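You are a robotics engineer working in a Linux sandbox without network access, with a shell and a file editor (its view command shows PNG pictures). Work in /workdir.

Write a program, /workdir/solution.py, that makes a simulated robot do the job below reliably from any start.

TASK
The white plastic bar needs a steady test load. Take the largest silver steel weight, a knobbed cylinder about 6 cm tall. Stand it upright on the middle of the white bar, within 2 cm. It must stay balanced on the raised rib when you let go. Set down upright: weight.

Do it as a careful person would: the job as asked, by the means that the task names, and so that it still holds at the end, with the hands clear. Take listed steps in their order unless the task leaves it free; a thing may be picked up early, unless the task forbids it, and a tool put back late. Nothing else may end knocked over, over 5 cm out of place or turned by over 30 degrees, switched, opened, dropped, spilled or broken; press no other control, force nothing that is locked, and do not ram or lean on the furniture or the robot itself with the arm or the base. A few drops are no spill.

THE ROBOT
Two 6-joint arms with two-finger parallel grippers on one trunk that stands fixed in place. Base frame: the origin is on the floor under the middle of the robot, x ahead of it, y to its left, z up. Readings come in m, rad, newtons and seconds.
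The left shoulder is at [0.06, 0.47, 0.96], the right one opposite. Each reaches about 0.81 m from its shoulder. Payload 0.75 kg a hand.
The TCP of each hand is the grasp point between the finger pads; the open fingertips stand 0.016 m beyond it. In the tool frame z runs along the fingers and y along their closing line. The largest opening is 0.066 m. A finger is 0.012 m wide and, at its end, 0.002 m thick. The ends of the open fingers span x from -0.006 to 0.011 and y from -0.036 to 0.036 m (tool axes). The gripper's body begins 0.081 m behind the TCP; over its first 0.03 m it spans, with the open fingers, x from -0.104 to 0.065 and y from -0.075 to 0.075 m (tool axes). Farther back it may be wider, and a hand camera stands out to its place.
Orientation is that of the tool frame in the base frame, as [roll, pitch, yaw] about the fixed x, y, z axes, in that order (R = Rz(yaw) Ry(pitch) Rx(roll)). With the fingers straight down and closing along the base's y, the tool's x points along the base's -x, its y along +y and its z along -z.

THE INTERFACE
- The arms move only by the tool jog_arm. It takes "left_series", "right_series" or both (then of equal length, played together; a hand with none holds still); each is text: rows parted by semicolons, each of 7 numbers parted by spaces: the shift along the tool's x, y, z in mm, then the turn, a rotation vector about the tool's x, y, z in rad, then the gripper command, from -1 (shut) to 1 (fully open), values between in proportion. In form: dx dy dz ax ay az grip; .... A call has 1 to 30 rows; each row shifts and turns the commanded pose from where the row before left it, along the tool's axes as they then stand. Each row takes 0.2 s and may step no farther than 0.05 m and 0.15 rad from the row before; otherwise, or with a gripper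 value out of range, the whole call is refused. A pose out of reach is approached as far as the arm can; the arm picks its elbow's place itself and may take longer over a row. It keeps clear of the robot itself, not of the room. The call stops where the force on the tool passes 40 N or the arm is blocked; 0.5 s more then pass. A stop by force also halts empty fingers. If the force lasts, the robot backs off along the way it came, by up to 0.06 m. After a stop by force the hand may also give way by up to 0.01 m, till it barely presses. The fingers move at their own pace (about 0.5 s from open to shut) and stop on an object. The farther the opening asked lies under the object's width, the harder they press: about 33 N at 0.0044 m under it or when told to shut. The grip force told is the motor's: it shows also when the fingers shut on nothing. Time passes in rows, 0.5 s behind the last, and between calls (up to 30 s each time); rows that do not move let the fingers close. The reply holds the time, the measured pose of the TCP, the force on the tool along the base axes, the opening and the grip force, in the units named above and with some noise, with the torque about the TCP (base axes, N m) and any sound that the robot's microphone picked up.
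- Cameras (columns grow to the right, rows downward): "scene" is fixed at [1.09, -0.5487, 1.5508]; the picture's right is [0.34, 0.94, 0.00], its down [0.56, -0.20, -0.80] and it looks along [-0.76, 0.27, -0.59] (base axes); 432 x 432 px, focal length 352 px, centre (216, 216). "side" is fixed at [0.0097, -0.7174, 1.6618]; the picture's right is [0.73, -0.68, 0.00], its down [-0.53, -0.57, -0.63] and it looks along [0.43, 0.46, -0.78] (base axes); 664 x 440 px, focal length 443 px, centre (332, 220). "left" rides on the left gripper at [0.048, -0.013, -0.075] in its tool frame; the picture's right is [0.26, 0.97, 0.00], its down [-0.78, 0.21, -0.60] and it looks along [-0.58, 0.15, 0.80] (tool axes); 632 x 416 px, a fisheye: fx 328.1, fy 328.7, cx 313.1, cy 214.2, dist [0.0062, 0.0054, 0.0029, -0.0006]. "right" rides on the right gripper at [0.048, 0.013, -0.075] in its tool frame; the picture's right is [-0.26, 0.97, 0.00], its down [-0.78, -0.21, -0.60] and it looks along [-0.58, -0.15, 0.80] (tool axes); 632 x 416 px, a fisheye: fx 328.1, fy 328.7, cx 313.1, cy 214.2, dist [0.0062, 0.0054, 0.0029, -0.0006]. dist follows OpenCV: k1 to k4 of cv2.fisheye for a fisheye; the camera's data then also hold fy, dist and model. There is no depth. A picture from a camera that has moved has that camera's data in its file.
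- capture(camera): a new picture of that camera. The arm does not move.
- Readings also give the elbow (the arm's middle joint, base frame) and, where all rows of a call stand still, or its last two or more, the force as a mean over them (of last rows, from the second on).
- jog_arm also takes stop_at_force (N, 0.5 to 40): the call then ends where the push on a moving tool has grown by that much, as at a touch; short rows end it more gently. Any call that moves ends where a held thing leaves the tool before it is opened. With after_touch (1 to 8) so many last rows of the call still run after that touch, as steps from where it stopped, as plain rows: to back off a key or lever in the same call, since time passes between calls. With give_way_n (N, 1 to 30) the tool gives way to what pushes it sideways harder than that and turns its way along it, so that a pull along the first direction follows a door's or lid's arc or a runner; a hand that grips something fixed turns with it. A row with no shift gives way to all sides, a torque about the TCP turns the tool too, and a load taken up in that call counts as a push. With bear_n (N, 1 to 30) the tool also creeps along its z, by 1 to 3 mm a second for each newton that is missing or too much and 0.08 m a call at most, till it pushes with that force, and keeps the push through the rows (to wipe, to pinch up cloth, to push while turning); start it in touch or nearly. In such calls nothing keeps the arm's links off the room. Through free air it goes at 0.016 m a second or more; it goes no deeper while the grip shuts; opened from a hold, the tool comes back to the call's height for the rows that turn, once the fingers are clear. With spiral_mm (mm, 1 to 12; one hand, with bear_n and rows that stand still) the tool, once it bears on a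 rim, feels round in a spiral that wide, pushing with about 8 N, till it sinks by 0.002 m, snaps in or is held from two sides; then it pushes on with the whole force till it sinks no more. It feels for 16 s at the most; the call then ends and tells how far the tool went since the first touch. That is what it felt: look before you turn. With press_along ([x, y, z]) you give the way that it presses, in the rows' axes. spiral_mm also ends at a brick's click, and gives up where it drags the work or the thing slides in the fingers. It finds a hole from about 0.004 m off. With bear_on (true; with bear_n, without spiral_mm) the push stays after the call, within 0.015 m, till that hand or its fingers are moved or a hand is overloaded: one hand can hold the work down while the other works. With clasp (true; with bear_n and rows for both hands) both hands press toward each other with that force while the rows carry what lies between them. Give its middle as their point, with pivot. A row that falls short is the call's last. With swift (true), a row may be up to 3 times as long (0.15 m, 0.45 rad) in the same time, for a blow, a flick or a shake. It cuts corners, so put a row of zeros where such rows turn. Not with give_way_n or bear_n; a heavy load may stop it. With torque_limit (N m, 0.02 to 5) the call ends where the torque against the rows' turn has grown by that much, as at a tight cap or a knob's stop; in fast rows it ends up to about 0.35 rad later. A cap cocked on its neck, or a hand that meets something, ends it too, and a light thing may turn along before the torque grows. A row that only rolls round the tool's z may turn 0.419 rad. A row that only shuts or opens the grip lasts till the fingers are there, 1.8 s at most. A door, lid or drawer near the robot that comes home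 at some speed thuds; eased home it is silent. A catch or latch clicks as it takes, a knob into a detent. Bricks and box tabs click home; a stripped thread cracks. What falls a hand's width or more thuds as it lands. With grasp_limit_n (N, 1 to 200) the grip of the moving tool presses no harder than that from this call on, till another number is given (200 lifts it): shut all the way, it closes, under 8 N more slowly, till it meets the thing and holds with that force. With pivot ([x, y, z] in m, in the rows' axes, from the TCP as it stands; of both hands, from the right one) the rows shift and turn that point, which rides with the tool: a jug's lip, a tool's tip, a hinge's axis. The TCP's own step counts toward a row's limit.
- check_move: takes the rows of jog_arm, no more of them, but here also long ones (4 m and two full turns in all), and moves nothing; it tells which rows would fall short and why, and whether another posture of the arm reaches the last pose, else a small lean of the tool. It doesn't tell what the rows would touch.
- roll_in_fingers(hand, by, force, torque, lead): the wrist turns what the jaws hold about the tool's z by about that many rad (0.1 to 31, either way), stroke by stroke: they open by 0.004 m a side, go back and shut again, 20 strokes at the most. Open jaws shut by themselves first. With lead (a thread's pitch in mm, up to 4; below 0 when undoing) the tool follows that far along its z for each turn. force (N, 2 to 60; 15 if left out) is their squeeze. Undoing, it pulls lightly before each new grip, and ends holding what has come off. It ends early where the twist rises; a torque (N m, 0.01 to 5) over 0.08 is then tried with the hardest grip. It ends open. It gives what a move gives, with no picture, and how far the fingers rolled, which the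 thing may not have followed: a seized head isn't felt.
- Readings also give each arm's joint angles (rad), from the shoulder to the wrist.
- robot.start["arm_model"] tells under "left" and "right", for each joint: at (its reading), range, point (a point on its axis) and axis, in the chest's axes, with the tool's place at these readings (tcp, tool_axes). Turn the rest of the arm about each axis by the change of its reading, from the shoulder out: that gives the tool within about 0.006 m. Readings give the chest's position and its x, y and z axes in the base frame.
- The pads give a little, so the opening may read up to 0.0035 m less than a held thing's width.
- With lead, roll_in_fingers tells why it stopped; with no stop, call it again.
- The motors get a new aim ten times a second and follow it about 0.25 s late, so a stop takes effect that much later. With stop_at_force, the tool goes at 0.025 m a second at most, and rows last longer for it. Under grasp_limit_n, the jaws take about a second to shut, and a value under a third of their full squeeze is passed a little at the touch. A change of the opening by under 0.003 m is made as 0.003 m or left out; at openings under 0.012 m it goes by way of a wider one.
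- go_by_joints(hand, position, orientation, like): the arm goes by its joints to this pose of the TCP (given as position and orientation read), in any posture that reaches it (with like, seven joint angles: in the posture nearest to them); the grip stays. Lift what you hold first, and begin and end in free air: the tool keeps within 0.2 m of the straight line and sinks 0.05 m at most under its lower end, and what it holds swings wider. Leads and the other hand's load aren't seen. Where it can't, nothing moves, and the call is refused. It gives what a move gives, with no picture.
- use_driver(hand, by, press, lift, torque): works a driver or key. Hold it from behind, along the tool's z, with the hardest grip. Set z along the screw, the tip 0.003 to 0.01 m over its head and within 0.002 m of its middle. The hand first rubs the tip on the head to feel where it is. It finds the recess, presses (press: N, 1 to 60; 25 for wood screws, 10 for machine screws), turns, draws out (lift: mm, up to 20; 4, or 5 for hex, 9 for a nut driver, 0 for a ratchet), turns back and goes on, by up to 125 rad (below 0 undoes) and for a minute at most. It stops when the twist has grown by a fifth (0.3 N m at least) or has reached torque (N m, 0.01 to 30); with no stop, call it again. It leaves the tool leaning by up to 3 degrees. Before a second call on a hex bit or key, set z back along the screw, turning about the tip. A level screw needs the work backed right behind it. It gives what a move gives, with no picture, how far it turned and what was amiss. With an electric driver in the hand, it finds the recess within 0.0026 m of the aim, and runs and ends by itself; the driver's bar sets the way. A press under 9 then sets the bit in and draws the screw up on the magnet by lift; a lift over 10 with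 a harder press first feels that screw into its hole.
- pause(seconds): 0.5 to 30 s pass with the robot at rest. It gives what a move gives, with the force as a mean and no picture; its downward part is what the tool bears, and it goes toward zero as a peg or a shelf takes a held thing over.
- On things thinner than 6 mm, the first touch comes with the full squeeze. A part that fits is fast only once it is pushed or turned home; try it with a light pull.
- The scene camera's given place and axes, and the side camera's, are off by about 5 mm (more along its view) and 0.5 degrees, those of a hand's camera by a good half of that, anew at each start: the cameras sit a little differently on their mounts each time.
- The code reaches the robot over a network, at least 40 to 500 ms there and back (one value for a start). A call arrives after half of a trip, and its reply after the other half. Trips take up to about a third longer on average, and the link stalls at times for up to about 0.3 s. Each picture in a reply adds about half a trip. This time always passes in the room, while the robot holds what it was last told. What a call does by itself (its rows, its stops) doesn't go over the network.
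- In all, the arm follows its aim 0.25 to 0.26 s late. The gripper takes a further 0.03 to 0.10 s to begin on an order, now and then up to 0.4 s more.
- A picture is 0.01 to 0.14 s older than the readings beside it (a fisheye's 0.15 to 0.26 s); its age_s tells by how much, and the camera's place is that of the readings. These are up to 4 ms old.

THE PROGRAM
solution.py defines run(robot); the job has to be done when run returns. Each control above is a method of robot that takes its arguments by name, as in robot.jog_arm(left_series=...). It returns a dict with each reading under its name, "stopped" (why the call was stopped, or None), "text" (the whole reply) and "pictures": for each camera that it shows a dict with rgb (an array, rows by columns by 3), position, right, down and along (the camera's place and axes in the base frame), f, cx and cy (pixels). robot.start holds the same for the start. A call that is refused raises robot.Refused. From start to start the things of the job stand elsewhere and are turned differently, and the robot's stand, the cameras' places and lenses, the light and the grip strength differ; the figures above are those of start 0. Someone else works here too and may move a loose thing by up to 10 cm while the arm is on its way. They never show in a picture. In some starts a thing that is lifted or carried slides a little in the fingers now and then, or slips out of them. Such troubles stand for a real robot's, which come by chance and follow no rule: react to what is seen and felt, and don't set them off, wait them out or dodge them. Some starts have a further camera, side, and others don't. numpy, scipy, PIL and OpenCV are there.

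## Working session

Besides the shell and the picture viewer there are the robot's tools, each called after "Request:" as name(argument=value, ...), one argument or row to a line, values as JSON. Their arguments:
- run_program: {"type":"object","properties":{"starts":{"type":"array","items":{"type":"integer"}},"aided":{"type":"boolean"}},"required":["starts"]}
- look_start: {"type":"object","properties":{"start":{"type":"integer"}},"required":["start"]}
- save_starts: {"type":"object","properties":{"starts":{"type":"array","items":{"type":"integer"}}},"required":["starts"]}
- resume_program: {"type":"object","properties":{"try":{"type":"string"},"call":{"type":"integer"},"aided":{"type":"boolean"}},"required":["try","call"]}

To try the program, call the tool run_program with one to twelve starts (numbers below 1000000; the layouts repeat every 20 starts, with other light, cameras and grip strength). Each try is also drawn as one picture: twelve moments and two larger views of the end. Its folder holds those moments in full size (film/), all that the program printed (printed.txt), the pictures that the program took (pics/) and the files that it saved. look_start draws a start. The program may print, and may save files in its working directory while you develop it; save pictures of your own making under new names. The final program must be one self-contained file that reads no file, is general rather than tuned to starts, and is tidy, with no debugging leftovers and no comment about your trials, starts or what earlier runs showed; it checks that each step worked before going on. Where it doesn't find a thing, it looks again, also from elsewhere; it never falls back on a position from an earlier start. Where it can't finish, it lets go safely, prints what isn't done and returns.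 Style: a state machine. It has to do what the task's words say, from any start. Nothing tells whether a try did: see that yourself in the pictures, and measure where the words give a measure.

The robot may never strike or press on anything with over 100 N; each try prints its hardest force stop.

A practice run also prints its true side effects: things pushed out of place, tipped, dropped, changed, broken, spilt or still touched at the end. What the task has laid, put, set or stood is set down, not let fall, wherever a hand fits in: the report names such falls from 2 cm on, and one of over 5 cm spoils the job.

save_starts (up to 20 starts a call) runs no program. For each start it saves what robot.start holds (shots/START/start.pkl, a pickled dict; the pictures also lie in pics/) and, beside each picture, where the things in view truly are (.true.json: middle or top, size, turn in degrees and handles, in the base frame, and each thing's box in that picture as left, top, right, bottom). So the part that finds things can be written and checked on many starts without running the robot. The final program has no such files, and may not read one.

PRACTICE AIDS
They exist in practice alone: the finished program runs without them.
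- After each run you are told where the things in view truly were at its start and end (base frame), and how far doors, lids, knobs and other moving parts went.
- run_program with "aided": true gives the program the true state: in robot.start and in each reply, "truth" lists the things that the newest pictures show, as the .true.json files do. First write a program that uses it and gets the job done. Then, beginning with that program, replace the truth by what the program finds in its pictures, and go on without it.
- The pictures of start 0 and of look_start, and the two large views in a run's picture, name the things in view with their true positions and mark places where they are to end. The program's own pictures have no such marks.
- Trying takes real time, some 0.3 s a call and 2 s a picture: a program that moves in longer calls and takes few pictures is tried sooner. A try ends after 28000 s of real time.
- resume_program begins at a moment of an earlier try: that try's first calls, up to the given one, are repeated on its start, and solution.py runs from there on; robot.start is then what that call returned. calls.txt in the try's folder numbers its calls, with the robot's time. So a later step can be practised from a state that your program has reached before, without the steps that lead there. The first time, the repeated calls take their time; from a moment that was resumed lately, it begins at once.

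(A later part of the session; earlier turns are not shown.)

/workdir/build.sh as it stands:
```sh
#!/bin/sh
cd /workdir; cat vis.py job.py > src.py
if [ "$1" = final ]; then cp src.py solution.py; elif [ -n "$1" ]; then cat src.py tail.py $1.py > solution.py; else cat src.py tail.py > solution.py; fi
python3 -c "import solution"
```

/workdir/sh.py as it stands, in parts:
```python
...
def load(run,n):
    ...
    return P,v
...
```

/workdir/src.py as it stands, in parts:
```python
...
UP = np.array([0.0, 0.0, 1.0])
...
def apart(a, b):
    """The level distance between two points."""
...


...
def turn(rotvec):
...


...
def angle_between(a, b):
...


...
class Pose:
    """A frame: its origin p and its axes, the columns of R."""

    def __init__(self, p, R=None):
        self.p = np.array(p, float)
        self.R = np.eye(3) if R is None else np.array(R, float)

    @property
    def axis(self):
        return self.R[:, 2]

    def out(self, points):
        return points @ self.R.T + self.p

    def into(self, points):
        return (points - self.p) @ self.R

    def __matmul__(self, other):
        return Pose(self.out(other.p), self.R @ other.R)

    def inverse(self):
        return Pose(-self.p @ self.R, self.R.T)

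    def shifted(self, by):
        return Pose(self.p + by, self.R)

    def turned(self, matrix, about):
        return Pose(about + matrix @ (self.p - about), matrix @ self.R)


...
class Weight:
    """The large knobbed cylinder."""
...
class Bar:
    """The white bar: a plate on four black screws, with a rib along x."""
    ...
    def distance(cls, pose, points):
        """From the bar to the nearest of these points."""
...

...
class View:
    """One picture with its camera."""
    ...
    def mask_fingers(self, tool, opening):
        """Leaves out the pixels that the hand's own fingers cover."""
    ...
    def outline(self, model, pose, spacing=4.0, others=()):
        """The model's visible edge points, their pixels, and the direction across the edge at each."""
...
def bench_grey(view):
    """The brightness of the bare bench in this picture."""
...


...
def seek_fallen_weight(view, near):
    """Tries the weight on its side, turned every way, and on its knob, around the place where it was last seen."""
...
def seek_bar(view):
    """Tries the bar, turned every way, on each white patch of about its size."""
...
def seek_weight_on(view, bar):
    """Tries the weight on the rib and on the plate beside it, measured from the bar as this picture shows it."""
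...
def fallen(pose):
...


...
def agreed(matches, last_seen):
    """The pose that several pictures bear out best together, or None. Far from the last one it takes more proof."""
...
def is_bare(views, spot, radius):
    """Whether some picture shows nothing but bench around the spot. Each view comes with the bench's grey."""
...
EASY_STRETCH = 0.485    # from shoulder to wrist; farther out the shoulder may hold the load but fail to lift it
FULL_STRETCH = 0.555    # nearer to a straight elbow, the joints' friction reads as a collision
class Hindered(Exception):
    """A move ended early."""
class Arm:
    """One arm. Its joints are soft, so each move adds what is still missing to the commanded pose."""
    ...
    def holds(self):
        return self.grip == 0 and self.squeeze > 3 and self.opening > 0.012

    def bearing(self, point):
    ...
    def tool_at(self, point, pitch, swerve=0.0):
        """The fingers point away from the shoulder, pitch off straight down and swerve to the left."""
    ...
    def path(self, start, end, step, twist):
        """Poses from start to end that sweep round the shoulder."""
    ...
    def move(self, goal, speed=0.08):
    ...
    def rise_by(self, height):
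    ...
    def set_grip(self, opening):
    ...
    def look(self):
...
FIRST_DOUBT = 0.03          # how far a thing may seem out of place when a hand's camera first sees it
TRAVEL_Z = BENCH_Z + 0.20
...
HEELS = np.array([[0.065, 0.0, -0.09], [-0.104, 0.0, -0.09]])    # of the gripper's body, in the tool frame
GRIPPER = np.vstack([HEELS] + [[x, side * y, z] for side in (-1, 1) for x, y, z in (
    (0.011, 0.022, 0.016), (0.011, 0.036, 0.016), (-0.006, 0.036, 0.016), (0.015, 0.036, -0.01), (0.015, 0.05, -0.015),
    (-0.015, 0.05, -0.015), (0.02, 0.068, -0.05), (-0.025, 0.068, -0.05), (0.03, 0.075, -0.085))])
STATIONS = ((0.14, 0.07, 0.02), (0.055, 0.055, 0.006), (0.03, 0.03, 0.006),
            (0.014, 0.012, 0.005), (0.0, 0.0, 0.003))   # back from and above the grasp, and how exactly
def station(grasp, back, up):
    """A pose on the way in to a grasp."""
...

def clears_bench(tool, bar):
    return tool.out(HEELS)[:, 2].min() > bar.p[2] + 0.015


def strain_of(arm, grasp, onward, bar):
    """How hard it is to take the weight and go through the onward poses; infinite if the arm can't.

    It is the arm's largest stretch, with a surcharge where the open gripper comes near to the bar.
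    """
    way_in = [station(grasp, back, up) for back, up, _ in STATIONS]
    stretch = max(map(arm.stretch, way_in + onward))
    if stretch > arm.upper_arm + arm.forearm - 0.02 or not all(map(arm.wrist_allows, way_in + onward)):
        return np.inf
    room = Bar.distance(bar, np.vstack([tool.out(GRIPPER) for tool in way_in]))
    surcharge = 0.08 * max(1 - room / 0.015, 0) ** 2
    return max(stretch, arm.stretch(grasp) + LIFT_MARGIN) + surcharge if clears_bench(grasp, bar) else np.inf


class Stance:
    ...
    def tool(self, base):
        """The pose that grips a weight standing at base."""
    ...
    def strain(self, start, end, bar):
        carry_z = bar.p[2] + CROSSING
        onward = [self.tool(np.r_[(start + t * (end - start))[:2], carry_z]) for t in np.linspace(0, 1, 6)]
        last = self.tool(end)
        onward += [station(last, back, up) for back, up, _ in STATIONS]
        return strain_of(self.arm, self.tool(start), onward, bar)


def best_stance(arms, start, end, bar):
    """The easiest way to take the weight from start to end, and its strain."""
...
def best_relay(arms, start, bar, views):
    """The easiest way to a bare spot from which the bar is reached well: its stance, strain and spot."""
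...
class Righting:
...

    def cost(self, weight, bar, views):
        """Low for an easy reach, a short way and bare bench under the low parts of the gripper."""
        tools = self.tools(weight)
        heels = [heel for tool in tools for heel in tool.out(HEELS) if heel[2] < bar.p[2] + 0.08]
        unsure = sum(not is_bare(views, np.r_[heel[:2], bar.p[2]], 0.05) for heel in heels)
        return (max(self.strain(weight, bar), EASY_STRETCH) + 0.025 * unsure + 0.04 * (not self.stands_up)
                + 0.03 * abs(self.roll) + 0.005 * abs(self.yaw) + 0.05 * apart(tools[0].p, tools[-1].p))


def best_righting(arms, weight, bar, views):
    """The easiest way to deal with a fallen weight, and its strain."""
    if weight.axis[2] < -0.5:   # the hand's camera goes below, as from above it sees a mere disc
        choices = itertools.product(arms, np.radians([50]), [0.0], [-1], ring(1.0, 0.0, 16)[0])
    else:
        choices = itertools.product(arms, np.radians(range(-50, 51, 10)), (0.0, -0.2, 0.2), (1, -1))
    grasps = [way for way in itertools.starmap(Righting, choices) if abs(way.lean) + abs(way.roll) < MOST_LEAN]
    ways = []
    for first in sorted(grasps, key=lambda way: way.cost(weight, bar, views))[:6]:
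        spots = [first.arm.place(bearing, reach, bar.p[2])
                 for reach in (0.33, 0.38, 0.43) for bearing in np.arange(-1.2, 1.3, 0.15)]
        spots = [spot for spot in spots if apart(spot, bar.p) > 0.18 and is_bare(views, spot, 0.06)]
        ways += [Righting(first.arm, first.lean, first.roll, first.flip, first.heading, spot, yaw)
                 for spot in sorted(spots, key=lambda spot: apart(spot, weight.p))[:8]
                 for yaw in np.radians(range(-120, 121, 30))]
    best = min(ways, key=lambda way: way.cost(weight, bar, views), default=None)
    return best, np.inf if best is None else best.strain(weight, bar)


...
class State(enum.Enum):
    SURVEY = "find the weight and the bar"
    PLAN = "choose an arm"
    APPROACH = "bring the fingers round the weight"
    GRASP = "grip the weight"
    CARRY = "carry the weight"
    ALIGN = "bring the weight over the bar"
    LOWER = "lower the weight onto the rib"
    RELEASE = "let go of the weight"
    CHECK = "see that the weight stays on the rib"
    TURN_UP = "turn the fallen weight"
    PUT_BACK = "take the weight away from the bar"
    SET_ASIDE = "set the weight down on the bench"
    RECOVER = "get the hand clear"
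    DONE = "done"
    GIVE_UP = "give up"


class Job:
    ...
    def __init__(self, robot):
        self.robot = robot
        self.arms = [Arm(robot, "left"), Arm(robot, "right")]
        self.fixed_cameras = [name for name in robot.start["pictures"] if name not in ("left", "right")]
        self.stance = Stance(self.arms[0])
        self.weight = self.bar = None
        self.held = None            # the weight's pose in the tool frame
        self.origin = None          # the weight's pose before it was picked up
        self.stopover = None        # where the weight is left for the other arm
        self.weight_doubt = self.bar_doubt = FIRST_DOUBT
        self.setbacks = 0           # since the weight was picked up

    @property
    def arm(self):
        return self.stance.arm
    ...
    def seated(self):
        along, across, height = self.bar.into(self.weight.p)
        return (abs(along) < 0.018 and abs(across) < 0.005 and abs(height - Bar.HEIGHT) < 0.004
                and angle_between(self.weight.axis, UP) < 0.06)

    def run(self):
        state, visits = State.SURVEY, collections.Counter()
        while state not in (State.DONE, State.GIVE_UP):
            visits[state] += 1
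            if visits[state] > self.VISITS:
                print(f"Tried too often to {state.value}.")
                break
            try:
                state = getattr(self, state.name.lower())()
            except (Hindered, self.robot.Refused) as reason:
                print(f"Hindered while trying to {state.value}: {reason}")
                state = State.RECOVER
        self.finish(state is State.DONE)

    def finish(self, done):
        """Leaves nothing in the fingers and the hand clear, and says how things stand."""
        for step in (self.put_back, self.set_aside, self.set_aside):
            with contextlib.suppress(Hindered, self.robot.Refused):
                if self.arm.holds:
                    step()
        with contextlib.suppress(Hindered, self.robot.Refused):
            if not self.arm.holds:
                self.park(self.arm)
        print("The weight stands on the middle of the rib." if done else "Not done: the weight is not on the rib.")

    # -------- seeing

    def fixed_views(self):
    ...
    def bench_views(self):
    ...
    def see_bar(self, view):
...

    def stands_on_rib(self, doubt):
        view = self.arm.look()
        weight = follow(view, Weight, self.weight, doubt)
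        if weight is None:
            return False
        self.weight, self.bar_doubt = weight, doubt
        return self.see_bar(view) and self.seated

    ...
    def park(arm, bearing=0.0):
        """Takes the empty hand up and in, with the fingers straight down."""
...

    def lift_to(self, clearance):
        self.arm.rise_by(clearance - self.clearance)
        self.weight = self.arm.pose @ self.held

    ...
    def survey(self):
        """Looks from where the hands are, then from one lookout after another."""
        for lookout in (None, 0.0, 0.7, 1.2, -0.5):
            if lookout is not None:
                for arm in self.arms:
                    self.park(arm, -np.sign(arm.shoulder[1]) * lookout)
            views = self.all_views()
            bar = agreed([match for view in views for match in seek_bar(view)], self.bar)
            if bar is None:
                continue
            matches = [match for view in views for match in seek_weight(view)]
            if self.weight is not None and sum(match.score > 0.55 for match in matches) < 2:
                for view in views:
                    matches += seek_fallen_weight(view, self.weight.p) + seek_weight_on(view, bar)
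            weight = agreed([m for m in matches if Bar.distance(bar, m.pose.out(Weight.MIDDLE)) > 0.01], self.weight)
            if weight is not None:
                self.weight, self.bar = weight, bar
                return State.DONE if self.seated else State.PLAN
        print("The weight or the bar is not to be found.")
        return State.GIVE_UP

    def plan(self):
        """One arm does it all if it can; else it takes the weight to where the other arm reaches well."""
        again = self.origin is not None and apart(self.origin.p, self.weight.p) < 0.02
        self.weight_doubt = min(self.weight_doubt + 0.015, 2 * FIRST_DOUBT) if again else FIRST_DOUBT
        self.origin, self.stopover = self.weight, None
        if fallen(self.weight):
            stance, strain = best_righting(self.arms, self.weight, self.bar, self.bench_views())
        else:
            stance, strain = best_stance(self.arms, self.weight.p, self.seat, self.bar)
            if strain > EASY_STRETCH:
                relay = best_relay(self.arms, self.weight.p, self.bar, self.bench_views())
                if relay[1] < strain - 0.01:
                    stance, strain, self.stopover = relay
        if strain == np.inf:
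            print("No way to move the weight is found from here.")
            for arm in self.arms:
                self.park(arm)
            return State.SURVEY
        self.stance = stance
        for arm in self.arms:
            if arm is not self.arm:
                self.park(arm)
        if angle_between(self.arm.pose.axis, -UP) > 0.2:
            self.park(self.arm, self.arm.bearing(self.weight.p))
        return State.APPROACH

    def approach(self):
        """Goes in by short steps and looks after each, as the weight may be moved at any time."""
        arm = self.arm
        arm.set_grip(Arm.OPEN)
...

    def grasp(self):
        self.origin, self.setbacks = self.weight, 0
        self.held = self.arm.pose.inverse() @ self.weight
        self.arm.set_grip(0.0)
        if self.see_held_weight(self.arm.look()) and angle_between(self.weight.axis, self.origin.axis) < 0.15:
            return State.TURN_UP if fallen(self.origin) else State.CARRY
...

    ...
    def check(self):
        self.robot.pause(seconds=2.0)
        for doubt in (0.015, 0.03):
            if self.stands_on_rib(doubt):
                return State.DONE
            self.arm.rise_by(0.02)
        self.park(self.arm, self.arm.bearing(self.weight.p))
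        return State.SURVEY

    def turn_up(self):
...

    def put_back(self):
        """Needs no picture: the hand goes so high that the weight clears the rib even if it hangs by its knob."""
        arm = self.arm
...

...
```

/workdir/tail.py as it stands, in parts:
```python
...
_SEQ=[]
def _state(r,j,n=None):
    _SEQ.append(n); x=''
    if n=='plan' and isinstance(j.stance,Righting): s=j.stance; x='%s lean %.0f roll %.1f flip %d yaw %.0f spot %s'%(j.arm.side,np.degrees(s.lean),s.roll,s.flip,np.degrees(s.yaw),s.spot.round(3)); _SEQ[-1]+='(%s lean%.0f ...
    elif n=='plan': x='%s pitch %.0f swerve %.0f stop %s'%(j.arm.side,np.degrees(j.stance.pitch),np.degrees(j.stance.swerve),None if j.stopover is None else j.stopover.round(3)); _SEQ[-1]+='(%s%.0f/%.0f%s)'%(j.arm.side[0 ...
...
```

```bash
cd /workdir && python3 lg.py 032_start503 | sed -n '/STATE align/,$p' | cut -c1-230 | head -70
```

```text
65 STATE align -> State.LOWER
66  | p31c70 W.68~1 h[2,1,-0] B.81/.38~0 rel[20.3,-0.7,26.9]2.0°
67 l [0.435,0.079,0.891] miss[-5,4,-6] lead[4,-3,4] rot[1,1,0] F[-12,12,1] | p32c72 W.75~1 h[1,2,-1] B.79/.43~1 rel[6.3,6.2,23.2]0.6°
68 l [0.44,0.075,0.881] miss[1,0,-0] lead[3,-4,4] rot[0,-0,-0] F[-11,10,4] | p33c74 W.72~0 h[1,1,-1] B.74/.47~1 rel[2.4,1.7,12.5]1.0°
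69 l [0.441,0.072,0.877] miss[1,-1,1] lead[2,-3,3] rot[-0,-0,-0] F[-8,8,3] | p34c76 W.72~0 h[1,1,-1] B.71/.49~1 rel[-0.3,0.4,8]1.3°
70 l [0.44,0.072,0.873] miss[-2,0,-1] lead[4,-3,4] rot[0,0,0] F[-11,10,2] | p35c78 W.72~0 h[1,2,-1] B.70/.55~0 rel[0.7,1.2,4.2]0.6°
71 l [0.441,0.072,0.872] miss[1,-0,1] lead[3,-3,3] rot[-0,0,0] F[-10,8,4] | p36c80 W.72~0 h[1,1,-1] B.70/.55~0 rel[0.1,0.1,3]0.9°
72 l [0.442,0.071,0.873] miss[2,-1,2] lead[1,-2,0] rot[-0,-0,-0] F[-5,5,2] | p37c82 W.73~0 h[1,1,-0] B.68/.53~0 rel[-0.9,-0.8,3.2]1.4°
73 l [0.443,0.07,0.872] miss[1,-2,1] lead[0,-0,-1] rot[-0,-0,-0] F[-2,2,2] | p38c84 W.72~0 h[1,2,-1] B.70/.53~0 rel[-0.9,-1.6,2.3]1.6°
74 l [0.441,0.071,0.87] miss[-0,-0,-2] lead[3,-2,22] rot[-0,0,0] F[12,-11,-15] | p39c86 W.70~0 h[1,2,-1] B.65/.57~0 rel[-0.5,-0.3,0.6]0.8°
75 STATE lower -> State.RELEASE
76 grip 0.0426 -> 0.0427 0.1 | p40c88 W.70~0 B.69/.43~1 rel[-0.9,0.5,0.5]1.0°
77 grip 0.066 -> 0.0655 0.1
78 l [0.44,0.072,0.898] miss[-2,2,-5] lead[4,-3,18] rot[0,1,0] F[-1,0,-9]
79 l [0.413,0.117,0.938] miss[5,-6,10] lead[-1,3,9] rot[-1,-1,-0] F[12,-12,-6]
80 STATE release -> State.CHECK
81  | p41c93 W.73~4 W.73~10 W.73~4 W.73~8 W.73~10 B.44/.13~7 B.32/.16~8 B.75/.11~1 B.41/.20~4 B.38/.17~7
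82 l [0.409,0.121,0.955] miss[-4,4,-6] lead[3,-1,15] rot[0,0,-0] F[-1,-1,-9] | p42c95 W.77~4 W.77~13 W.77~13 W.77~16 W.77~16 B.13/.19~18 B.10/.25~13 B.14/.18~27 B.22/.18~3 B.13/.26~2
83 l [0.41,0.121,0.978] miss[1,0,-1] lead[2,-1,16] rot[0,0,-0] F[-1,-2,-10]
84 l [0.271,0.253,1.087] miss[2,-1,7] lead[-0,0,9] rot[-0,-1,-1] F[1,-1,-10]
85 STATE check -> State.SURVEY
86  | p43c98scene
87  | p44c99side
88  | p45c100
89  | p46c101
90   seek Bar [(0.59,[0.445,0.087,0.805]),(0.21,[0.46,0.093,0.798])
91   seek Bar [(0.57,[0.452,0.081,0.798]),(0.34,[0.729,-0.081,0.799])
92   seek Bar [(0.63,[0.458,0.108,0.798]),(0.49,[0.619,0.473,0.796])
93   seek Bar [(0.5,[0.62,-0.563,0.795]),(0.45,[0.642,-0.572,0.77])
94   seek Weight [(0.27,[0.474,0.105,0.8]),(0.27,[0.439,0.03,0.8])
95   seek Weight [(0.4,[0.64,-0.233,0.8]),(0.37,[0.529,-0.244,0.798])
96   seek Weight [(0.46,[0.737,-0.479,0.799]),(0.45,[0.763,-0.52,0.783])
97   seek Weight [(0.34,[0.863,-0.484,0.8]),(0.31,[0.87,-0.424,0.816])
98   seek FallenWeight [(0.41,[0.426,0.033,0.818]),(0.39,[0.438,0.099,0.818])
99   seek UpturnedWeight [(0.35,[0.468,0.049,0.862]),(0.28,[0.468,0.121,0.861]) B.59/.00~6 B.60/.00~11 B.60/.00~8 B.59/.00~8 B.59/.00~11 W.38~8 W.35~8 W.18~12 W.43~14 W.34~4 W.23~8 W.34~14 W.43~11 W.27~2 W.34~9 W.70~3 W.26~2 W.35~
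100   seek FallenWeight [(0.41,[0.423,0.044,0.819]),(0.4,[0.498,0.072,0.819])
101   seek UpturnedWeight [(0.31,[0.253,0.042,0.861]),(0.28,[0.482,0.059,0.862]) B.58/.96~4 B.58/.96~13 B.58/.96~13 B.58/.96~11 B.58/.96~6 W.26~5 W.24~9 W.25~8 W.39~13 W.28~3 W.26~2 W.37~5 W.73~14 W.27~6 W.40~12 W.71~4 W.71~22 W.4
102   seek FallenWeight [(0.42,[0.421,0.15,0.83]),(0.24,[0.241,0.141,0.806])
103   seek UpturnedWeight [(0.41,[0.445,0.145,0.857]),(0.27,[0.642,-0.104,0.88]) B.63/.00~22 B.63/.00~14 B.65/.00~17 B.39/.00~16 B.63/.00~31 W.25~6 W.20~1 W.27~7 W.40~9 W.25~2 W.28~3 W.51~7 W.58~13 W.30~4 W.52~12 W.58~2 W.33~7 W.2
104   seek FallenWeight [(0.23,[0.479,-0.097,0.818]),(0.16,[0.509,-0.065,0.802])
105   seek UpturnedWeight [(0.11,[0.51,-0.051,0.844]),(0.11,[0.499,-0.072,0.863]) B.00/.00~0 B.00/.00~0 B.00/.00~0 B.00/.00~0 B.00/.00~0
106 STATE survey -> State.PLAN
107 STATE plan -> State.APPROACH left pitch 35 swerve 0 stop None
108 grip 0.066 -> 0.0655 0.1
109 l [0.39,0.142,1.011] miss[-1,-0,11] lead[1,0,-8] rot[-1,-0,0] F[0,-2,7]
110 l [0.392,0.141,0.937] miss[1,-1,0] lead[0,2,-8] rot[-0,-0,0] F[1,-4,7] | p47c105 W.69~3 W.69~16 W.69~12 W.69~13 W.69~16
111 l [0.42,0.108,0.917] miss[-2,4,-5] lead[2,-2,-3] rot[1,0,0] F[-11,14,-1] | p48c107 W.70~2
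112 l [0.423,0.104,0.923] miss[-0,-0,0] lead[2,-2,-3] rot[0,0,0] F[-12,14,-1] | p49c109 W.71~1
113 l [0.435,0.094,0.896] miss[0,-0,-2] lead[2,-2,-1] rot[0,0,-0] F[-12,13,2] | p50c111 W.68~1
114 l [0.44,0.089,0.88] miss[-1,1,1] lead[3,-3,-2] rot[0,-0,0] F[-11,13,2] | p51c113 W.68~1
115 l [0.445,0.081,0.868] miss[-1,-1,0] lead[4,-2,-2] rot[0,0,0] F[-13,12,2] | p52c115 W.64~0
116 STATE approach -> State.GRASP
117 grip 0.0 -> 0.0373 22.7 | p53c117 W.73~1 h[1,2,-0]
118 STATE grasp -> State.CARRY
119 l [0.447,0.08,0.924] miss[1,-0,-9] lead[5,-3,32] rot[0,1,0] F[-1,0,-16]
120 l [0.447,0.08,0.932] miss[0,0,-0] lead[5,-4,32] rot[-0,0,0] F[2,-4,-14] | p54c120 W.69~0 h[1,1,-0]
121 STATE carry -> State.ALIGN
122  | p55c121 W.69~0 h[1,1,-0] B.86/.23~6 B.41/.36~11 B.86/.23~15 B.86/.23~11 B.47/.40~30 rel[-0.4,-1.3,63.8]0.6°
123 STATE align -> State.LOWER
124  | p56c122 W.68~2 h[-1,2,-1] B.89/.20~1 rel[0.1,-1.8,66.4]0.9°
125 l [0.449,0.077,0.933] miss[4,-3,12] lead[1,-0,-1] rot[-1,-1,0] F[2,-2,3] | p57c124 W.67~2 h[2,2,-0] B.86/.17~1 rel[-1.3,-3.5,65.4]1.7°
126 l [0.446,0.078,0.922] miss[-1,-1,1] lead[2,0,-2] rot[-0,-0,-0] F[-0,0,2] | p58c126 W.67~0 h[1,2,-0] B.89/.29~0 rel[-1.2,0.2,54.5]1.0°
127 l [0.447,0.079,0.91] miss[0,0,0] lead[1,0,-2] rot[0,0,0] F[4,-2,2] | p59c128 W.72~0 h[2,1,0] B.89/.39~2 rel[-1,-0.9,40.8]0.4°
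128 l [0.446,0.08,0.898] miss[-0,0,0] lead[2,0,-2] rot[0,0,0] F[4,-2,4] | p60c130 W.73~0 h[2,2,0] B.84/.49~0 rel[0.3,0,29.1]0.2°
129 l [0.445,0.08,0.885] miss[-1,0,-2] lead[2,-0,-1] rot[-0,-0,-0] F[3,-2,2] | p61c132 W.70~0 h[1,1,0] B.74/.58~0 rel[-0.2,0.1,16.7]0.5°
130 l [0.444,0.081,0.877] miss[-0,0,-1] lead[3,-0,0] rot[0,0,0] F[-1,3,0] | p62c134 W.73~0 h[1,2,-0] B.71/.64~0 rel[0.5,1.2,9.2]0.4°
131 l [0.446,0.08,0.876] miss[0,-0,2] lead[2,-0,-2] rot[-0,-0,0] F[2,-0,2] | p63c136 W.72~0 h[2,2,0] B.71/.64~0 rel[-0,0.2,7.5]0.9°
132 l [0.444,0.081,0.871] miss[-1,1,-2] lead[4,-1,0] rot[0,0,-0] F[-5,4,-0] | p64c138 W.73~0 h[1,1,-0] B.75/.70~1 rel[0.9,1,2]0.5°
133 l [0.445,0.081,0.869] miss[0,0,0] lead[3,-1,-0] rot[0,0,0] F[1,1,3] | p65c140 W.73~0 h[1,2,0] B.78/.70~1 rel[1,0.9,-0.1]0.2°
134 STATE lower -> State.RELEASE
```

View /workdir/runs/032_start503/film.png

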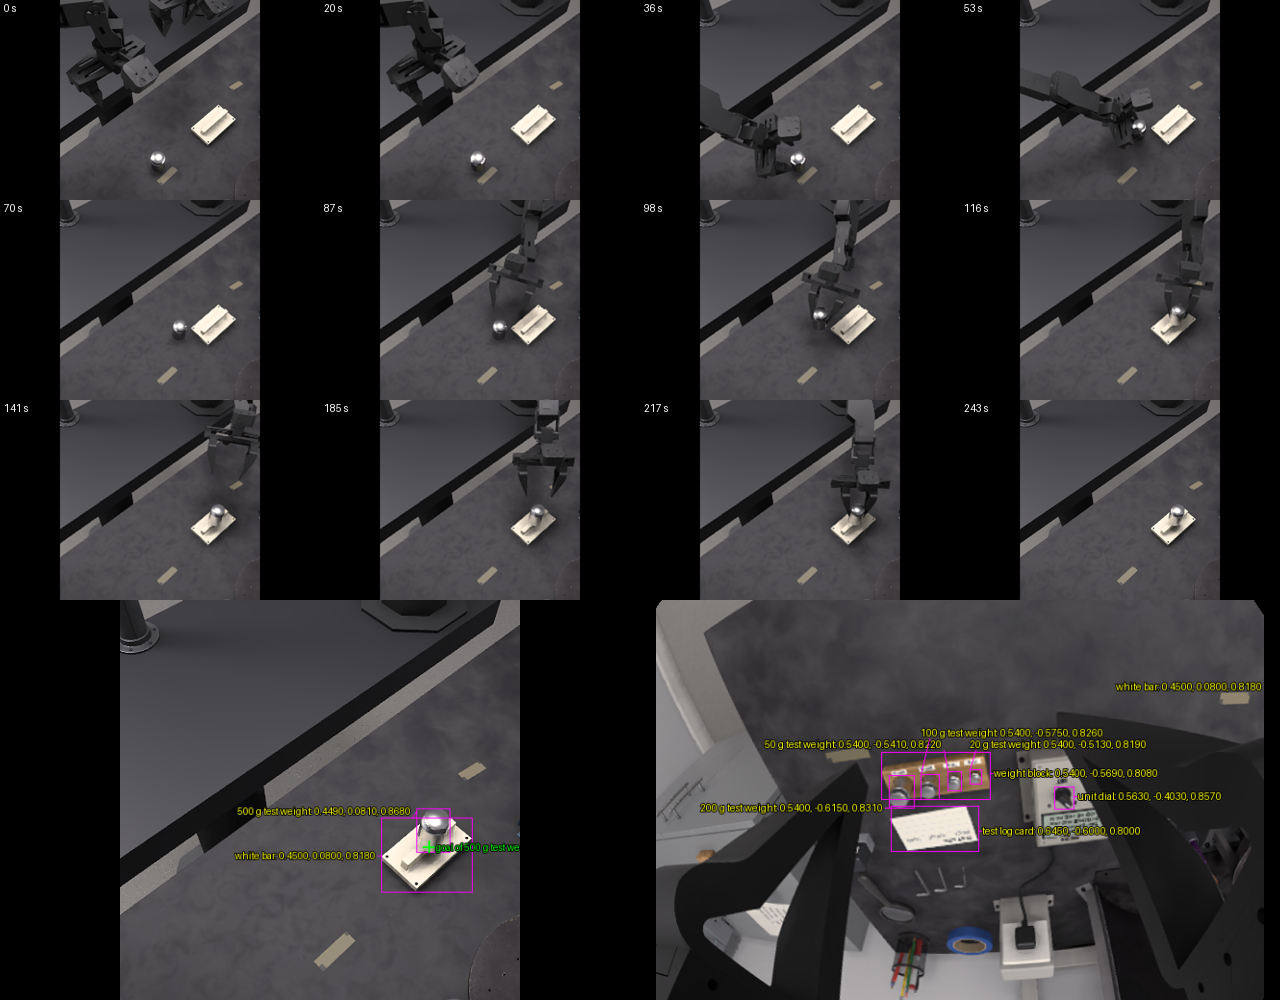

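```bash
cd /workdir && cat q5.py q4.py | head -70; ls runs/032_start503 runs/032_start503/pics | head -30
```

```text
import pickle,sys,numpy as np,cv2
from src import *
P=pickle.load(open(f'runs/{sys.argv[1]}/log.pkl','rb'))
T=[]
for i in map(int,sys.argv[2:]):
    p=P[i]; v=View(p['pic']); v.camera=Pose(*p['camera']); v.mask_fingers(Pose(*p['tool']),p['opening'])
    im=cv2.resize(np.clip(p['pic']['rgb']*1.5,0,255).astype(np.uint8),None,fx=2,fy=2)
    for c,col in zip((p['calls'][0],p['calls'][-1]),((255,0,0),(0,255,0))):
        _,px,_=v.outline(Weight,Pose(*c[4]))
        for x,y in px*2+.5: cv2.circle(im,(int(x),int(y)),1,col,-1)
    T.append(im[130:730,330:930])
cv2.imwrite('v/q5.png',np.vstack([np.hstack(T[:2]),np.hstack(T[2:4])])[...,::-1])
import pickle,sys,time,numpy as np
from src import *
def test(run,ids):
    P=pickle.load(open(f'runs/{run}/log.pkl','rb'))
    views=[]
    for i in ids:
        p=P[i]; v=View(p['pic'])
        if 'camera' in p: v.camera=Pose(*p['camera']); v.mask_fingers(Pose(*p['tool']),p['opening'])
        views.append(v)
    tr={t['name']:t for p in (P[i] for i in ids) for t in (p['truth'] or [])}
    bar=agreed([m for v in views for m in seek_bar(v)],None)
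    last=Pose(bar.p+[-.05,-.1,0])
    M=[m for v in views for m in seek_weight(v)]
    for v in views: M+=seek_fallen_weight(v,last.p)+seek_weight_on(v,bar)
    w=agreed([m for m in M if Bar.distance(bar, m.pose.out(Weight.MIDDLE)) > 0.01],last)
    t=tr.get('500 g test weight',{})
    print(run,ids,'true',t.get('centre'),t.get('tilt'),'found',None if w is None else (w.out(Weight.MIDDLE).round(3),w.axis.round(2)))
test('026_start1',[36,37,38,39]); test('026_start5',[44,45,46,47]); test('026_start5',[48,49,50,51]); test('026_start3',[30,31,32,33]); test('026_start0',[0,1,2,3]); test('026_start6',[0,1,2,3])
runs/032_start503:
calls.txt
film
film.png
joints.pkl
log.pkl
out.txt
pics
printed.txt
solution.py

runs/032_start503/pics:
000_left.json
000_left.png
000_right.json
000_right.png
000_scene.json
000_scene.png
000_side.json
000_side.png
001_scene.json
001_scene.png
002_side.json
002_side.png
003_left.json
003_left.png
004_right.json
004_right.png
005_scene.json
005_scene.png
```

```bash
cd /workdir && export OMP_NUM_THREADS=1 && cat > q6.py <<'E'
import pickle,sys,numpy as np,cv2
from src import *
P=pickle.load(open('runs/032_start503/log.pkl','rb'))
def view(i):
    p=P[i]; v=View(p['pic'])
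    if 'camera' in p: v.camera=Pose(*p['camera']); v.mask_fingers(Pose(*p['tool']),p['opening'])
    return v
T=[]
for i in (41,42):
    p=P[i]; v=view(i)
    im=np.clip(p['pic']['rgb']*1.3,0,255).astype(np.uint8).copy()
    B=[c for c in p['calls'] if c[0]=='Bar']; b=max(B,key=lambda c:c[5])
    for pose,col in ((b[1],(255,0,0)),(b[4],(0,255,0))):
        _,px,_=v.outline(Bar,Pose(*pose))
        for x,y in px+.5: cv2.circle(im,(int(x),int(y)),1,col,-1)
    T.append(im)
cv2.imwrite('v/q6.png',np.hstack(T)[...,::-1])
views=[view(i) for i in (43,44,45,46)]
bar=agreed([m for v in views for m in seek_bar(v)],None); print(bar.p,bar.R[:,0])
M=[]
for v in views:
    ms=seek_weight_on(v,bar); M+=ms
    for m in ms: print(round(m.score,2),(bar.into(m.pose.p)*1000).round(1),np.degrees(angle_between(m.pose.axis,UP)).round(1))
w=agreed(M,None); print((bar.into(w.p)*1000).round(1))
E
python3 q6.py
```

```text
[0.44889695 0.08559877 0.80104267] [3.08356060e-03 9.99995246e-01 1.66765291e-14]
0.7 [ 4.8  1.7 30. ] 0.4
0.73 [-1.9  2.  29.7] 0.2
0.58 [-3.4 -4.5 32.2] 0.2
[ 0.2  0.4 30.4]
```

View /workdir/v/q6.png

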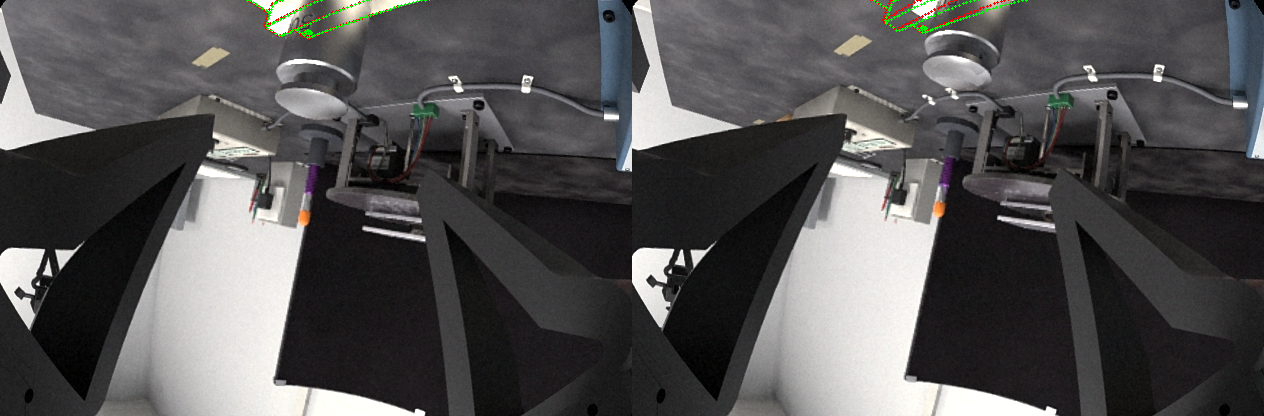

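```bash
cd /workdir && cat p5.py; cat > q7.py <<'E'
import pickle,glob,numpy as np
for d in sorted(glob.glob('runs/026_*')+glob.glob('runs/031_*')):
    P=pickle.load(open(d+'/log.pkl','rb')); B=[];W=[]
    for i,p in enumerate(P):
        for t in p['truth'] or []:
            if t['name']=='white bar':
                c=np.array(t['centre'])
                if not B or np.linalg.norm(c-B[-1][1])>0.008 or abs(t['yaw']-B[-1][2])>5: 
                    w=[u for u in p['truth'] if u['name']=='500 g test weight']
                    B.append((i,c,t['yaw'],t.get('tilt'),w[0]['centre'] if w else None))
    print(d[5:],' | '.join(f"p{i} {c.round(3).tolist()} y{y:.0f} t{t} w{w}" for i,c,y,t,w in B))
E
python3 q7.py | cut -c1-420
```

```text
from src import *
import pickle,time,json,glob
class R: pass
for n in (0,1,2,3,5,7,8,11,12,14,15,16,18):
    r=R(); r.start=pickle.load(open(f'shots/{n}/start.pkl','rb')); arms=[Arm(r,'left'),Arm(r,'right')]
    views=[(v,bench_grey(v)) for v in (View(p) for k,p in r.start['pictures'].items())]
    T={}
    for f in glob.glob(f'shots/{n}/pics/*.true.json'):
        d=json.load(open(f)); d=d if isinstance(d,list) else d.get('things',d)
        for t in d: T[t['name']]=t
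    b=np.array(T['white bar']['centre']); w=np.array(T['500 g test weight']['centre'])
    bar=Pose([*b[:2],.8],turn(np.pi/2*UP)); w=np.r_[w[:2],.8]
    t=time.time(); s,st=best_stance(arms,w,bar.out(Bar.HEIGHT*UP),bar); spot=None; st0=st
    if st>EASY_STRETCH:
        rl=best_relay(arms,w,bar,views)
        if rl[1]<st-0.01: s,st,spot=rl
    print(n,b.round(2),w.round(2),s.arm.side,np.degrees([s.pitch,s.swerve]).round(),'%.3f %.3f'%(st0,st),spot is not None and spot.round(2),'%.1fs'%(time.time()-t))
026_start0 p0 [0.55, 0.08, 0.818] y-90 t0 w[0.53, -0.12, 0.831]
026_start1 p0 [0.45, 0.08, 0.818] y-90 t0 w[0.43, -0.12, 0.831]
026_start2 p0 [0.45, 0.08, 0.818] y-90 t0 w[0.43, -0.12, 0.831] | p80 [0.52, 0.086, 0.818] y-88 t0 w[0.387, 0.054, 0.819]
026_start3 p0 [0.45, 0.08, 0.818] y-90 t0 w[0.43, -0.12, 0.831]
026_start4 p0 [0.45, 0.08, 0.818] y-90 t0 w[0.43, -0.12, 0.831]
026_start5 p0 [0.45, 0.03, 0.818] y-90 t0 w[0.43, -0.17, 0.831]
026_start6 p0 [0.45, 0.08, 0.818] y-90 t0 w[0.43, -0.12, 0.831] | p28 [0.462, 0.089, 0.818] y-66 t0 w[0.41, 0.025, 0.831]
026_start7 p0 [0.5, 0.13, 0.818] y-90 t0 w[0.48, -0.07, 0.831] | p28 [0.536, 0.137, 0.818] y-67 t0 w[0.477, 0.091, 0.819] | p65 [0.556, 0.146, 0.818] y-59 t0 w[0.507, 0.058, 0.819]
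031_start10 p0 [0.45, 0.08, 0.818] y-90 t0 w[0.43, -0.12, 0.831] | p27 [0.374, 0.083, 0.818] y-117 t0 w[0.457, 0.037, 0.819] | p42 [0.388, 0.078, 0.818] y-116 t0 w[0.457, 0.037, 0.819]
031_start11 p0 [0.55, 0.13, 0.818] y-90 t0 w[0.53, -0.07, 0.831] | p50 [0.646, 0.149, 0.818] y-18 t0 w[0.487, 0.153, 0.819]
031_start12 p0 [0.5, 0.08, 0.818] y-90 t0 w[0.48, -0.12, 0.831] | p37 [0.558, 0.099, 0.818] y-56 t0 w[0.48, 0.072, 0.819]
031_start13 p0 [0.5, 0.13, 0.818] y-90 t0 w[0.48, -0.07, 0.831] | p31 [0.576, 0.136, 0.818] y-74 t0 w[0.416, 0.168, 0.819]
031_start16 p0 [0.45, 0.13, 0.818] y-90 t0 w[0.43, -0.07, 0.831]
031_start8 p0 [0.5, 0.13, 0.818] y-90 t0 w[0.48, -0.07, 0.831] | p39 [0.535, 0.138, 0.818] y-69 t0 w[0.479, 0.084, 0.819]
```

```bash
cd /workdir && python3 - <<'E'
s=open('job.py').read()
def rep(a,b):
    global s
    assert s.count(a)==1,(s.count(a),a)
    s=s.replace(a,b)
rep("self.squeeze > 3 and self.opening > 0.012","self.squeeze > 3 and self.opening > 0.015")
rep('''    @property
    def holds(self):
''','''    @property
    def holds(self):
        """The weight, be it by its neck. The bar's rib is too thin to count."""
''')
rep('''def clears_bench(tool, bar):''','''def way_in(grasp):
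    return [station(grasp, back, up) for back, up, _ in STATIONS]


def clears_bench(tool, bar):''')
rep('''def strain_of(arm, grasp, onward, bar):
    """How hard it is to take the weight and go through the onward poses; infinite if the arm can't.
''','''def clutter(tools, bar, views):
    """A surcharge for each low part of the gripper that isn't seen to be over bare bench."""
    heels = [heel for tool in tools for heel in tool.out(HEELS) if heel[2] < bar.p[2] + 0.08]
    return 0.025 * sum(not is_bare(views, np.r_[heel[:2], bar.p[2]], 0.05) for heel in heels)


def strain_of(arm, grasp, onward, bar):
    """How hard it is to get to the grasp and go through the onward poses; infinite if the arm can't.
''')
rep('''    way_in = [station(grasp, back, up) for back, up, _ in STATIONS]
    stretch = max(map(arm.stretch, way_in + onward))
    if stretch > arm.upper_arm + arm.forearm - 0.02 or not all(map(arm.wrist_allows, way_in + onward)):
        return np.inf
    room = Bar.distance(bar, np.vstack([tool.out(GRIPPER) for tool in way_in]))
''','''    tools = way_in(grasp)
    stretch = max(map(arm.stretch, tools + onward))
    if stretch > arm.upper_arm + arm.forearm - 0.02 or not all(map(arm.wrist_allows, tools + onward)):
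        return np.inf
    room = Bar.distance(bar, np.vstack([tool.out(GRIPPER) for tool in tools]))
''')
rep('''        last = self.tool(end)
        onward += [station(last, back, up) for back, up, _ in STATIONS]
        return strain_of(self.arm, self.tool(start), onward, bar)
''','''        return strain_of(self.arm, self.tool(start), onward + way_in(self.tool(end)), bar)
''')
rep('''    def cost(self, weight, bar, views):
        """Low for an easy reach, a short way and bare bench under the low parts of the gripper."""
        tools = self.tools(weight)
        heels = [heel for tool in tools for heel in tool.out(HEELS) if heel[2] < bar.p[2] + 0.08]
        unsure = sum(not is_bare(views, np.r_[heel[:2], bar.p[2]], 0.05) for heel in heels)
        return (max(self.strain(weight, bar), EASY_STRETCH) + 0.025 * unsure + 0.04 * (not self.stands_up)
                + 0.03 * abs(self.roll) + 0.005 * abs(self.yaw) + 0.05 * apart(tools[0].p, tools[-1].p))


def best_righting(arms, weight, bar, views):
    """The easiest way to deal with a fallen weight, and its strain."""
''','''    def cost(self, weight, bar, views, failed):
        """Low for an easy reach, a short way, bare bench and a grasp unlike those that have failed."""
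        tools = self.tools(weight)
        repeats = sum(np.linalg.norm(tools[0].R - grasp.R) < 0.45 for grasp in failed)
        return (max(self.strain(weight, bar), EASY_STRETCH) + clutter(tools, bar, views) + 0.03 * repeats
                + 0.04 * (not self.stands_up) + 0.03 * abs(self.roll) + 0.005 * abs(self.yaw)
                + 0.05 * apart(tools[0].p, tools[-1].p))


def best_righting(arms, weight, bar, home, views, failed):
    """The easiest way to deal with a fallen weight, and its strain. It keeps off the bar and the bar's home."""
''')
rep("key=lambda way: way.cost(weight, bar, views))[:6]","key=lambda way: way.cost(weight, bar, views, failed))[:6]")
rep('''        spots = [spot for spot in spots if apart(spot, bar.p) > 0.18 and is_bare(views, spot, 0.06)]
''','''        spots = [s for s in spots if min(apart(s, bar.p), apart(s, home.p)) > 0.18 and is_bare(views, s, 0.06)]
''')
rep('''    best = min(ways, key=lambda way: way.cost(weight, bar, views), default=None)
    return best, np.inf if best is None else best.strain(weight, bar)
''','''    best = min(ways, key=lambda way: way.cost(weight, bar, views, failed), default=None)
    return best, np.inf if best is None else best.strain(weight, bar)


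class Fetching:
    """An arm and the way its hand leans along the rib while it takes the bar back to its home."""

    def __init__(self, arm, lean, yaw, along):
        self.arm, self.lean, self.along = arm, lean, along
        self.grip = Pose([along, 0.0, Bar.HEIGHT + 0.006], turn(yaw * UP) @ turn([0.0, np.pi - lean, 0.0]))

    def grasp(self, bar):
        return bar @ self.grip

    def cost(self, bar, home, weight, views):
        """Low for an easy reach and a steep hand; infinite if the weight is in the way."""
        first, last = self.grasp(bar), self.grasp(home)
        onward = self.arm.path(first, last, 0.03, 0.2) + way_in(last)
        points = np.vstack([tool.out(GRIPPER) for tool in way_in(first) + onward] + [bar.p, home.p])
        if any(apart(point, weight.p) < 0.08 for point in points if point[2] < bar.p[2] + Weight.HEIGHT + 0.02):
            return np.inf
        return (max(strain_of(self.arm, first, onward, bar), FULL_STRETCH) + clutter([first, last], bar, views)
                + 0.03 * abs(self.lean) + 0.2 * abs(self.along))


def best_fetching(arms, bar, home, weight, views):
    """The easiest way to take the bar back, or None."""
    choices = itertools.product(arms, np.radians(range(-50, 51, 10)), (0.0, np.pi), (0.0, -0.03, 0.03))
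    costs = {way: way.cost(bar, home, weight, views) for way in itertools.starmap(Fetching, choices)}
    return min((way for way in costs if costs[way] < np.inf), key=costs.get, default=None)
''')
rep('''    PUT_BACK = "take''','''    FETCH_BAR = "put the bar back in its place"
    PUT_BACK = "take''')
rep('''        self.weight = self.bar = None
''','''        self.weight = self.bar = None
        self.bar_home = None        # the bar's pose before anything was touched
''')
rep('''        self.setbacks = 0           # since the weight was picked up
''','''        self.setbacks = 0           # since the weight was picked up
        self.failed = []            # grasps that left the weight where it is
        self.visits = collections.Counter()
''')
rep('''    @property
    def clearance(self):
''','''    @property
    def bar_astray(self):
        return apart(self.bar.p, self.bar_home.p) > 0.03 or abs(self.bar.R[:, 0] @ self.bar_home.R[:, 0]) < np.cos(0.3)

    @property
    def clearance(self):
''')
rep("abs(height - Bar.HEIGHT) < 0.004","abs(height - Bar.HEIGHT) < 0.009")
rep('''        state, visits = State.SURVEY, collections.Counter()
        while state not in (State.DONE, State.GIVE_UP):
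            visits[state] += 1
            if visits[state] > self.VISITS:
''','''        state = State.SURVEY
        while state not in (State.DONE, State.GIVE_UP):
            self.visits[state] += 1
            if self.visits[state] > self.VISITS:
''')
rep('''else "Not done: the weight is not on the rib.")
''','''else "Not done: the weight is not on the rib.")
        if self.bar is not None and self.bar_astray:
            print("The bar was last seen away from where it first lay.")
''')
rep('''    def stands_on_rib(self, doubt):
''','''    def see_resting_bar(self, doubt):
        self.bar_doubt = doubt
        return self.see_bar(self.arm.look())

    def stands_on_rib(self, doubt):
''')
rep('''    def lift_to(self, clearance):
''','''    def take_stance(self, stance, point):
        """Gets the other arm out of the way, and this one ready to go to the point."""
        self.stance = stance
        for arm in self.arms:
            if arm is not self.arm:
                self.park(arm)
        if angle_between(self.arm.pose.axis, -UP) > 0.2:
            self.park(self.arm, self.arm.bearing(point))

    def close_in(self, thing, see, doubt):
        """Goes to the grasp by short steps and looks after each, as a thing may be moved at any time."""
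        arm = self.arm
        arm.set_grip(Arm.OPEN)
        first = way_in(self.stance.grasp(thing()))[0]
        arm.move(first.shifted((TRAVEL_Z - first.p[2]) * UP), 0.15)
        for back, up, tolerance in STATIONS:
            for _ in range(4):
                before, goal = arm.pose.p, station(self.stance.grasp(thing()), back, up)
                arm.move(goal if up > 0.02 else Pose(goal.p, arm.attitude))
                if not see(max(doubt, 0.004 + 0.12 * np.linalg.norm(arm.pose.p - before))):
                    return False
                doubt = 0.0
                goal = station(self.stance.grasp(thing()), back, up)
                if up < 0.05 and arm.upthrust > 12 and arm.pose.p[2] > max(before[2] - 0.0015, goal.p[2] + 0.002):
                    raise Hindered("the hand rests on something")
                if np.linalg.norm(goal.p - arm.pose.p) < tolerance:
                    break
        return np.linalg.norm(goal.p - arm.pose.p) < 0.007

    def lift_to(self, clearance):
''')
rep('''                self.weight, self.bar = weight, bar
''','''                self.weight, self.bar = weight, bar
                if self.held is None:
                    self.bar_home = bar
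''')
a=s.index("    def plan(self):"); b=s.index("    def grasp(self):\n        self.origin")
s=s[:a]+'''    def plan(self):
        """One arm does it all if it can; else it takes the weight to where the other arm reaches well."""
        if self.bar_astray and not fallen(self.weight) and self.visits[State.FETCH_BAR] < 4:
            return State.FETCH_BAR
        again = self.origin is not None and apart(self.origin.p, self.weight.p) < 0.02
        self.failed = self.failed + [self.stance.grasp(self.origin)] if again else []
        self.origin, self.stopover = self.weight, None
        if fallen(self.weight):
            views = self.bench_views()
            stance, strain = best_righting(self.arms, self.weight, self.bar, self.bar_home, views, self.failed)
        else:
            stance, strain = best_stance(self.arms, self.weight.p, self.seat, self.bar)
            if strain > EASY_STRETCH:
                relay = best_relay(self.arms, self.weight.p, self.bar, self.bench_views())
                if relay[1] < strain - 0.01:
                    stance, strain, self.stopover = relay
        if strain == np.inf:
            print("No way to move the weight is found from here.")
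            for arm in self.arms:
                self.park(arm)
            return State.SURVEY
        self.take_stance(stance, self.weight.p)
        return State.APPROACH

    def approach(self):
        doubt = FIRST_DOUBT + 0.015 * min(len(self.failed), 2)
        return State.GRASP if self.close_in(lambda: self.weight, self.see_resting_weight, doubt) else State.RECOVER

'''+s[b:]
rep("        self.weight_doubt = self.bar_doubt = FIRST_DOUBT\n","        self.bar_doubt = FIRST_DOUBT\n")
rep('''        self.robot.pause(seconds=2.0)
        for doubt in (0.015, 0.03):
            if self.stands_on_rib(doubt):
                return State.DONE
            self.arm.rise_by(0.02)
        self.park(self.arm, self.arm.bearing(self.weight.p))
        return State.SURVEY
''','''        """Gives the weight time to fall, and looks again with a steeper hand if the first look isn't enough."""
        arm = self.arm
        self.robot.pause(seconds=2.0)
        if self.stands_on_rib(0.015):
            return State.DONE
        arm.rise_by(0.02)
        arm.move(arm.tool_at(arm.pose.p, 0.4))
        if self.stands_on_rib(FIRST_DOUBT):
            return State.DONE
        self.park(arm, arm.bearing(self.weight.p))
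        return State.SURVEY
''')
rep('''    def put_back(self):
''','''    def fetch_bar(self):
        """Takes a bar that was knocked away by its rib and lays it back. The next survey shows where it lies."""
        home = self.bar_home
        if home.R[:, 0] @ self.bar.R[:, 0] < 0:
            home = home.turned(turn(np.pi * UP), home.p)
        home = Pose(np.r_[home.p[:2], self.bar.p[2]], home.R)
        stance, change = best_fetching(self.arms, self.bar, home, self.weight, self.bench_views()), self.bar.inverse() @ home
        if stance is None:
            return State.PLAN
        self.take_stance(stance, self.bar.p)
        if self.close_in(lambda: self.bar, self.see_resting_bar, FIRST_DOUBT):
            arm = self.arm
            goal = self.bar @ change @ self.bar.inverse() @ arm.pose
            try:
                arm.set_grip(0.0)
                arm.rise_by(0.008)
                arm.move(goal.shifted(0.008 * UP), 0.04)
                arm.move(goal, 0.04)
            finally:
                arm.set_grip(Arm.OPEN)
        return State.RECOVER

    def put_back(self):
''')
rep('''        stance, change = best_fetching(self.arms, self.bar, home, self.weight, self.bench_views()), self.bar.inverse() @ home
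''','''        change = self.bar.inverse() @ home
        stance = best_fetching(self.arms, self.bar, home, self.weight, self.bench_views())
''')
open('job.py','w').write(s)
t=open('tail.py').read()
t=t.replace("    if n=='plan' and isinstance(j.stance,Righting)","    if n=='fetch_bar' and isinstance(j.stance,Fetching): s=j.stance; x='%s lean %.0f along %.2f'%(j.arm.side,np.degrees(s.lean),s.along); _SEQ[-1]+='(%s)'%x\n    elif n=='plan' and r is not State.APPROACH: pass\n    elif n=='plan' and isinstance(j.stance,Righting)")
open('tail.py','w').write(t)
E
export OMP_NUM_THREADS=1; ./build.sh && cat > p6.py <<'E'
from src import *
import pickle,time
class R: pass
for run,n,ids,b,yaw,w,h in (('026_start2',2,80,[.52,.086],-88,[.387,.054],[.45,.08]),('026_start7',7,65,[.556,.146],-59,[.507,.058],[.5,.13]),('031_start10',10,42,[.388,.078],-116,[.457,.037],[.45,.08]),('031_start11',11,50,[.646,.149],-18,[.487,.153],[.55,.13]),('031_start12',12,37,[.558,.099],-56,[.48,.072],[.5,.08]),('031_start13',13,31,[.576,.136],-74,[.416,.168],[.5,.13])):
    r=R(); r.start=pickle.load(open(f'shots/{n}/start.pkl','rb')); arms=[Arm(r,'left'),Arm(r,'right')]
    P=pickle.load(open(f'runs/{run}/log.pkl','rb'))
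    i=next(i for i in range(ids-3,len(P)) if P[i]['cam']=='scene'); views=[]
    for p in P[i:i+4]:
        if views and p['cam']=='scene': break
        v=View(p['pic'])
        if 'camera' in p: v.camera=Pose(*p['camera']); v.mask_fingers(Pose(*p['tool']),p['opening'])
        views.append(v)
    bar=Pose([*b,.8],turn(np.radians(yaw)*UP)); home=Pose([*h,.8],turn(-np.pi/2*UP))
    wt=agreed([m for v in views for m in seek_fallen_weight(v,np.r_[w,.8])],Pose([*w,.8]))
    views=[(v,bench_grey(v)) for v in views]; failed=[]
    for k in range(3):
        s,st=best_righting(arms,wt,bar,home,views,failed); failed.append(s.grasp(wt))
        f=best_fetching(arms,bar,home,Pose(s.spot),views)
        print(run,wt.p.round(2),wt.axis.round(1),s.arm.side,'lean %.0f roll %.1f flip %d st %.3f'%(np.degrees(s.lean),s.roll,s.flip,st),s.spot.round(2),'| fetch',f and (f.arm.side,round(np.degrees(f.lean)),f.along,f.grasp(bar).axis.round(1).tolist(),'st %.3f %.3f cost %.3f'%(f.arm.stretch(f.grasp(bar)),f.arm.stretch(f.grasp(home)),f.cost(bar,home,Pose(s.spot),views))))
E
python3 p6.py
```

```text
Traceback (most recent call last):
  File "/workdir/p6.py", line 17, in <module>
    s,st=best_righting(arms,wt,bar,home,views,failed); failed.append(s.grasp(wt))
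         ~~~~~~~~~~~~~^^^^^^^^^^^^^^^^^^^^^^^^^^^^^^^
  File "/workdir/src.py", line 908, in best_righting
    if weight.axis[2] < -0.5:   # the hand's camera goes below, as from above it sees a mere disc
       ^^^^^^^^^^^
AttributeError: 'NoneType' object has no attribute 'axis'
```

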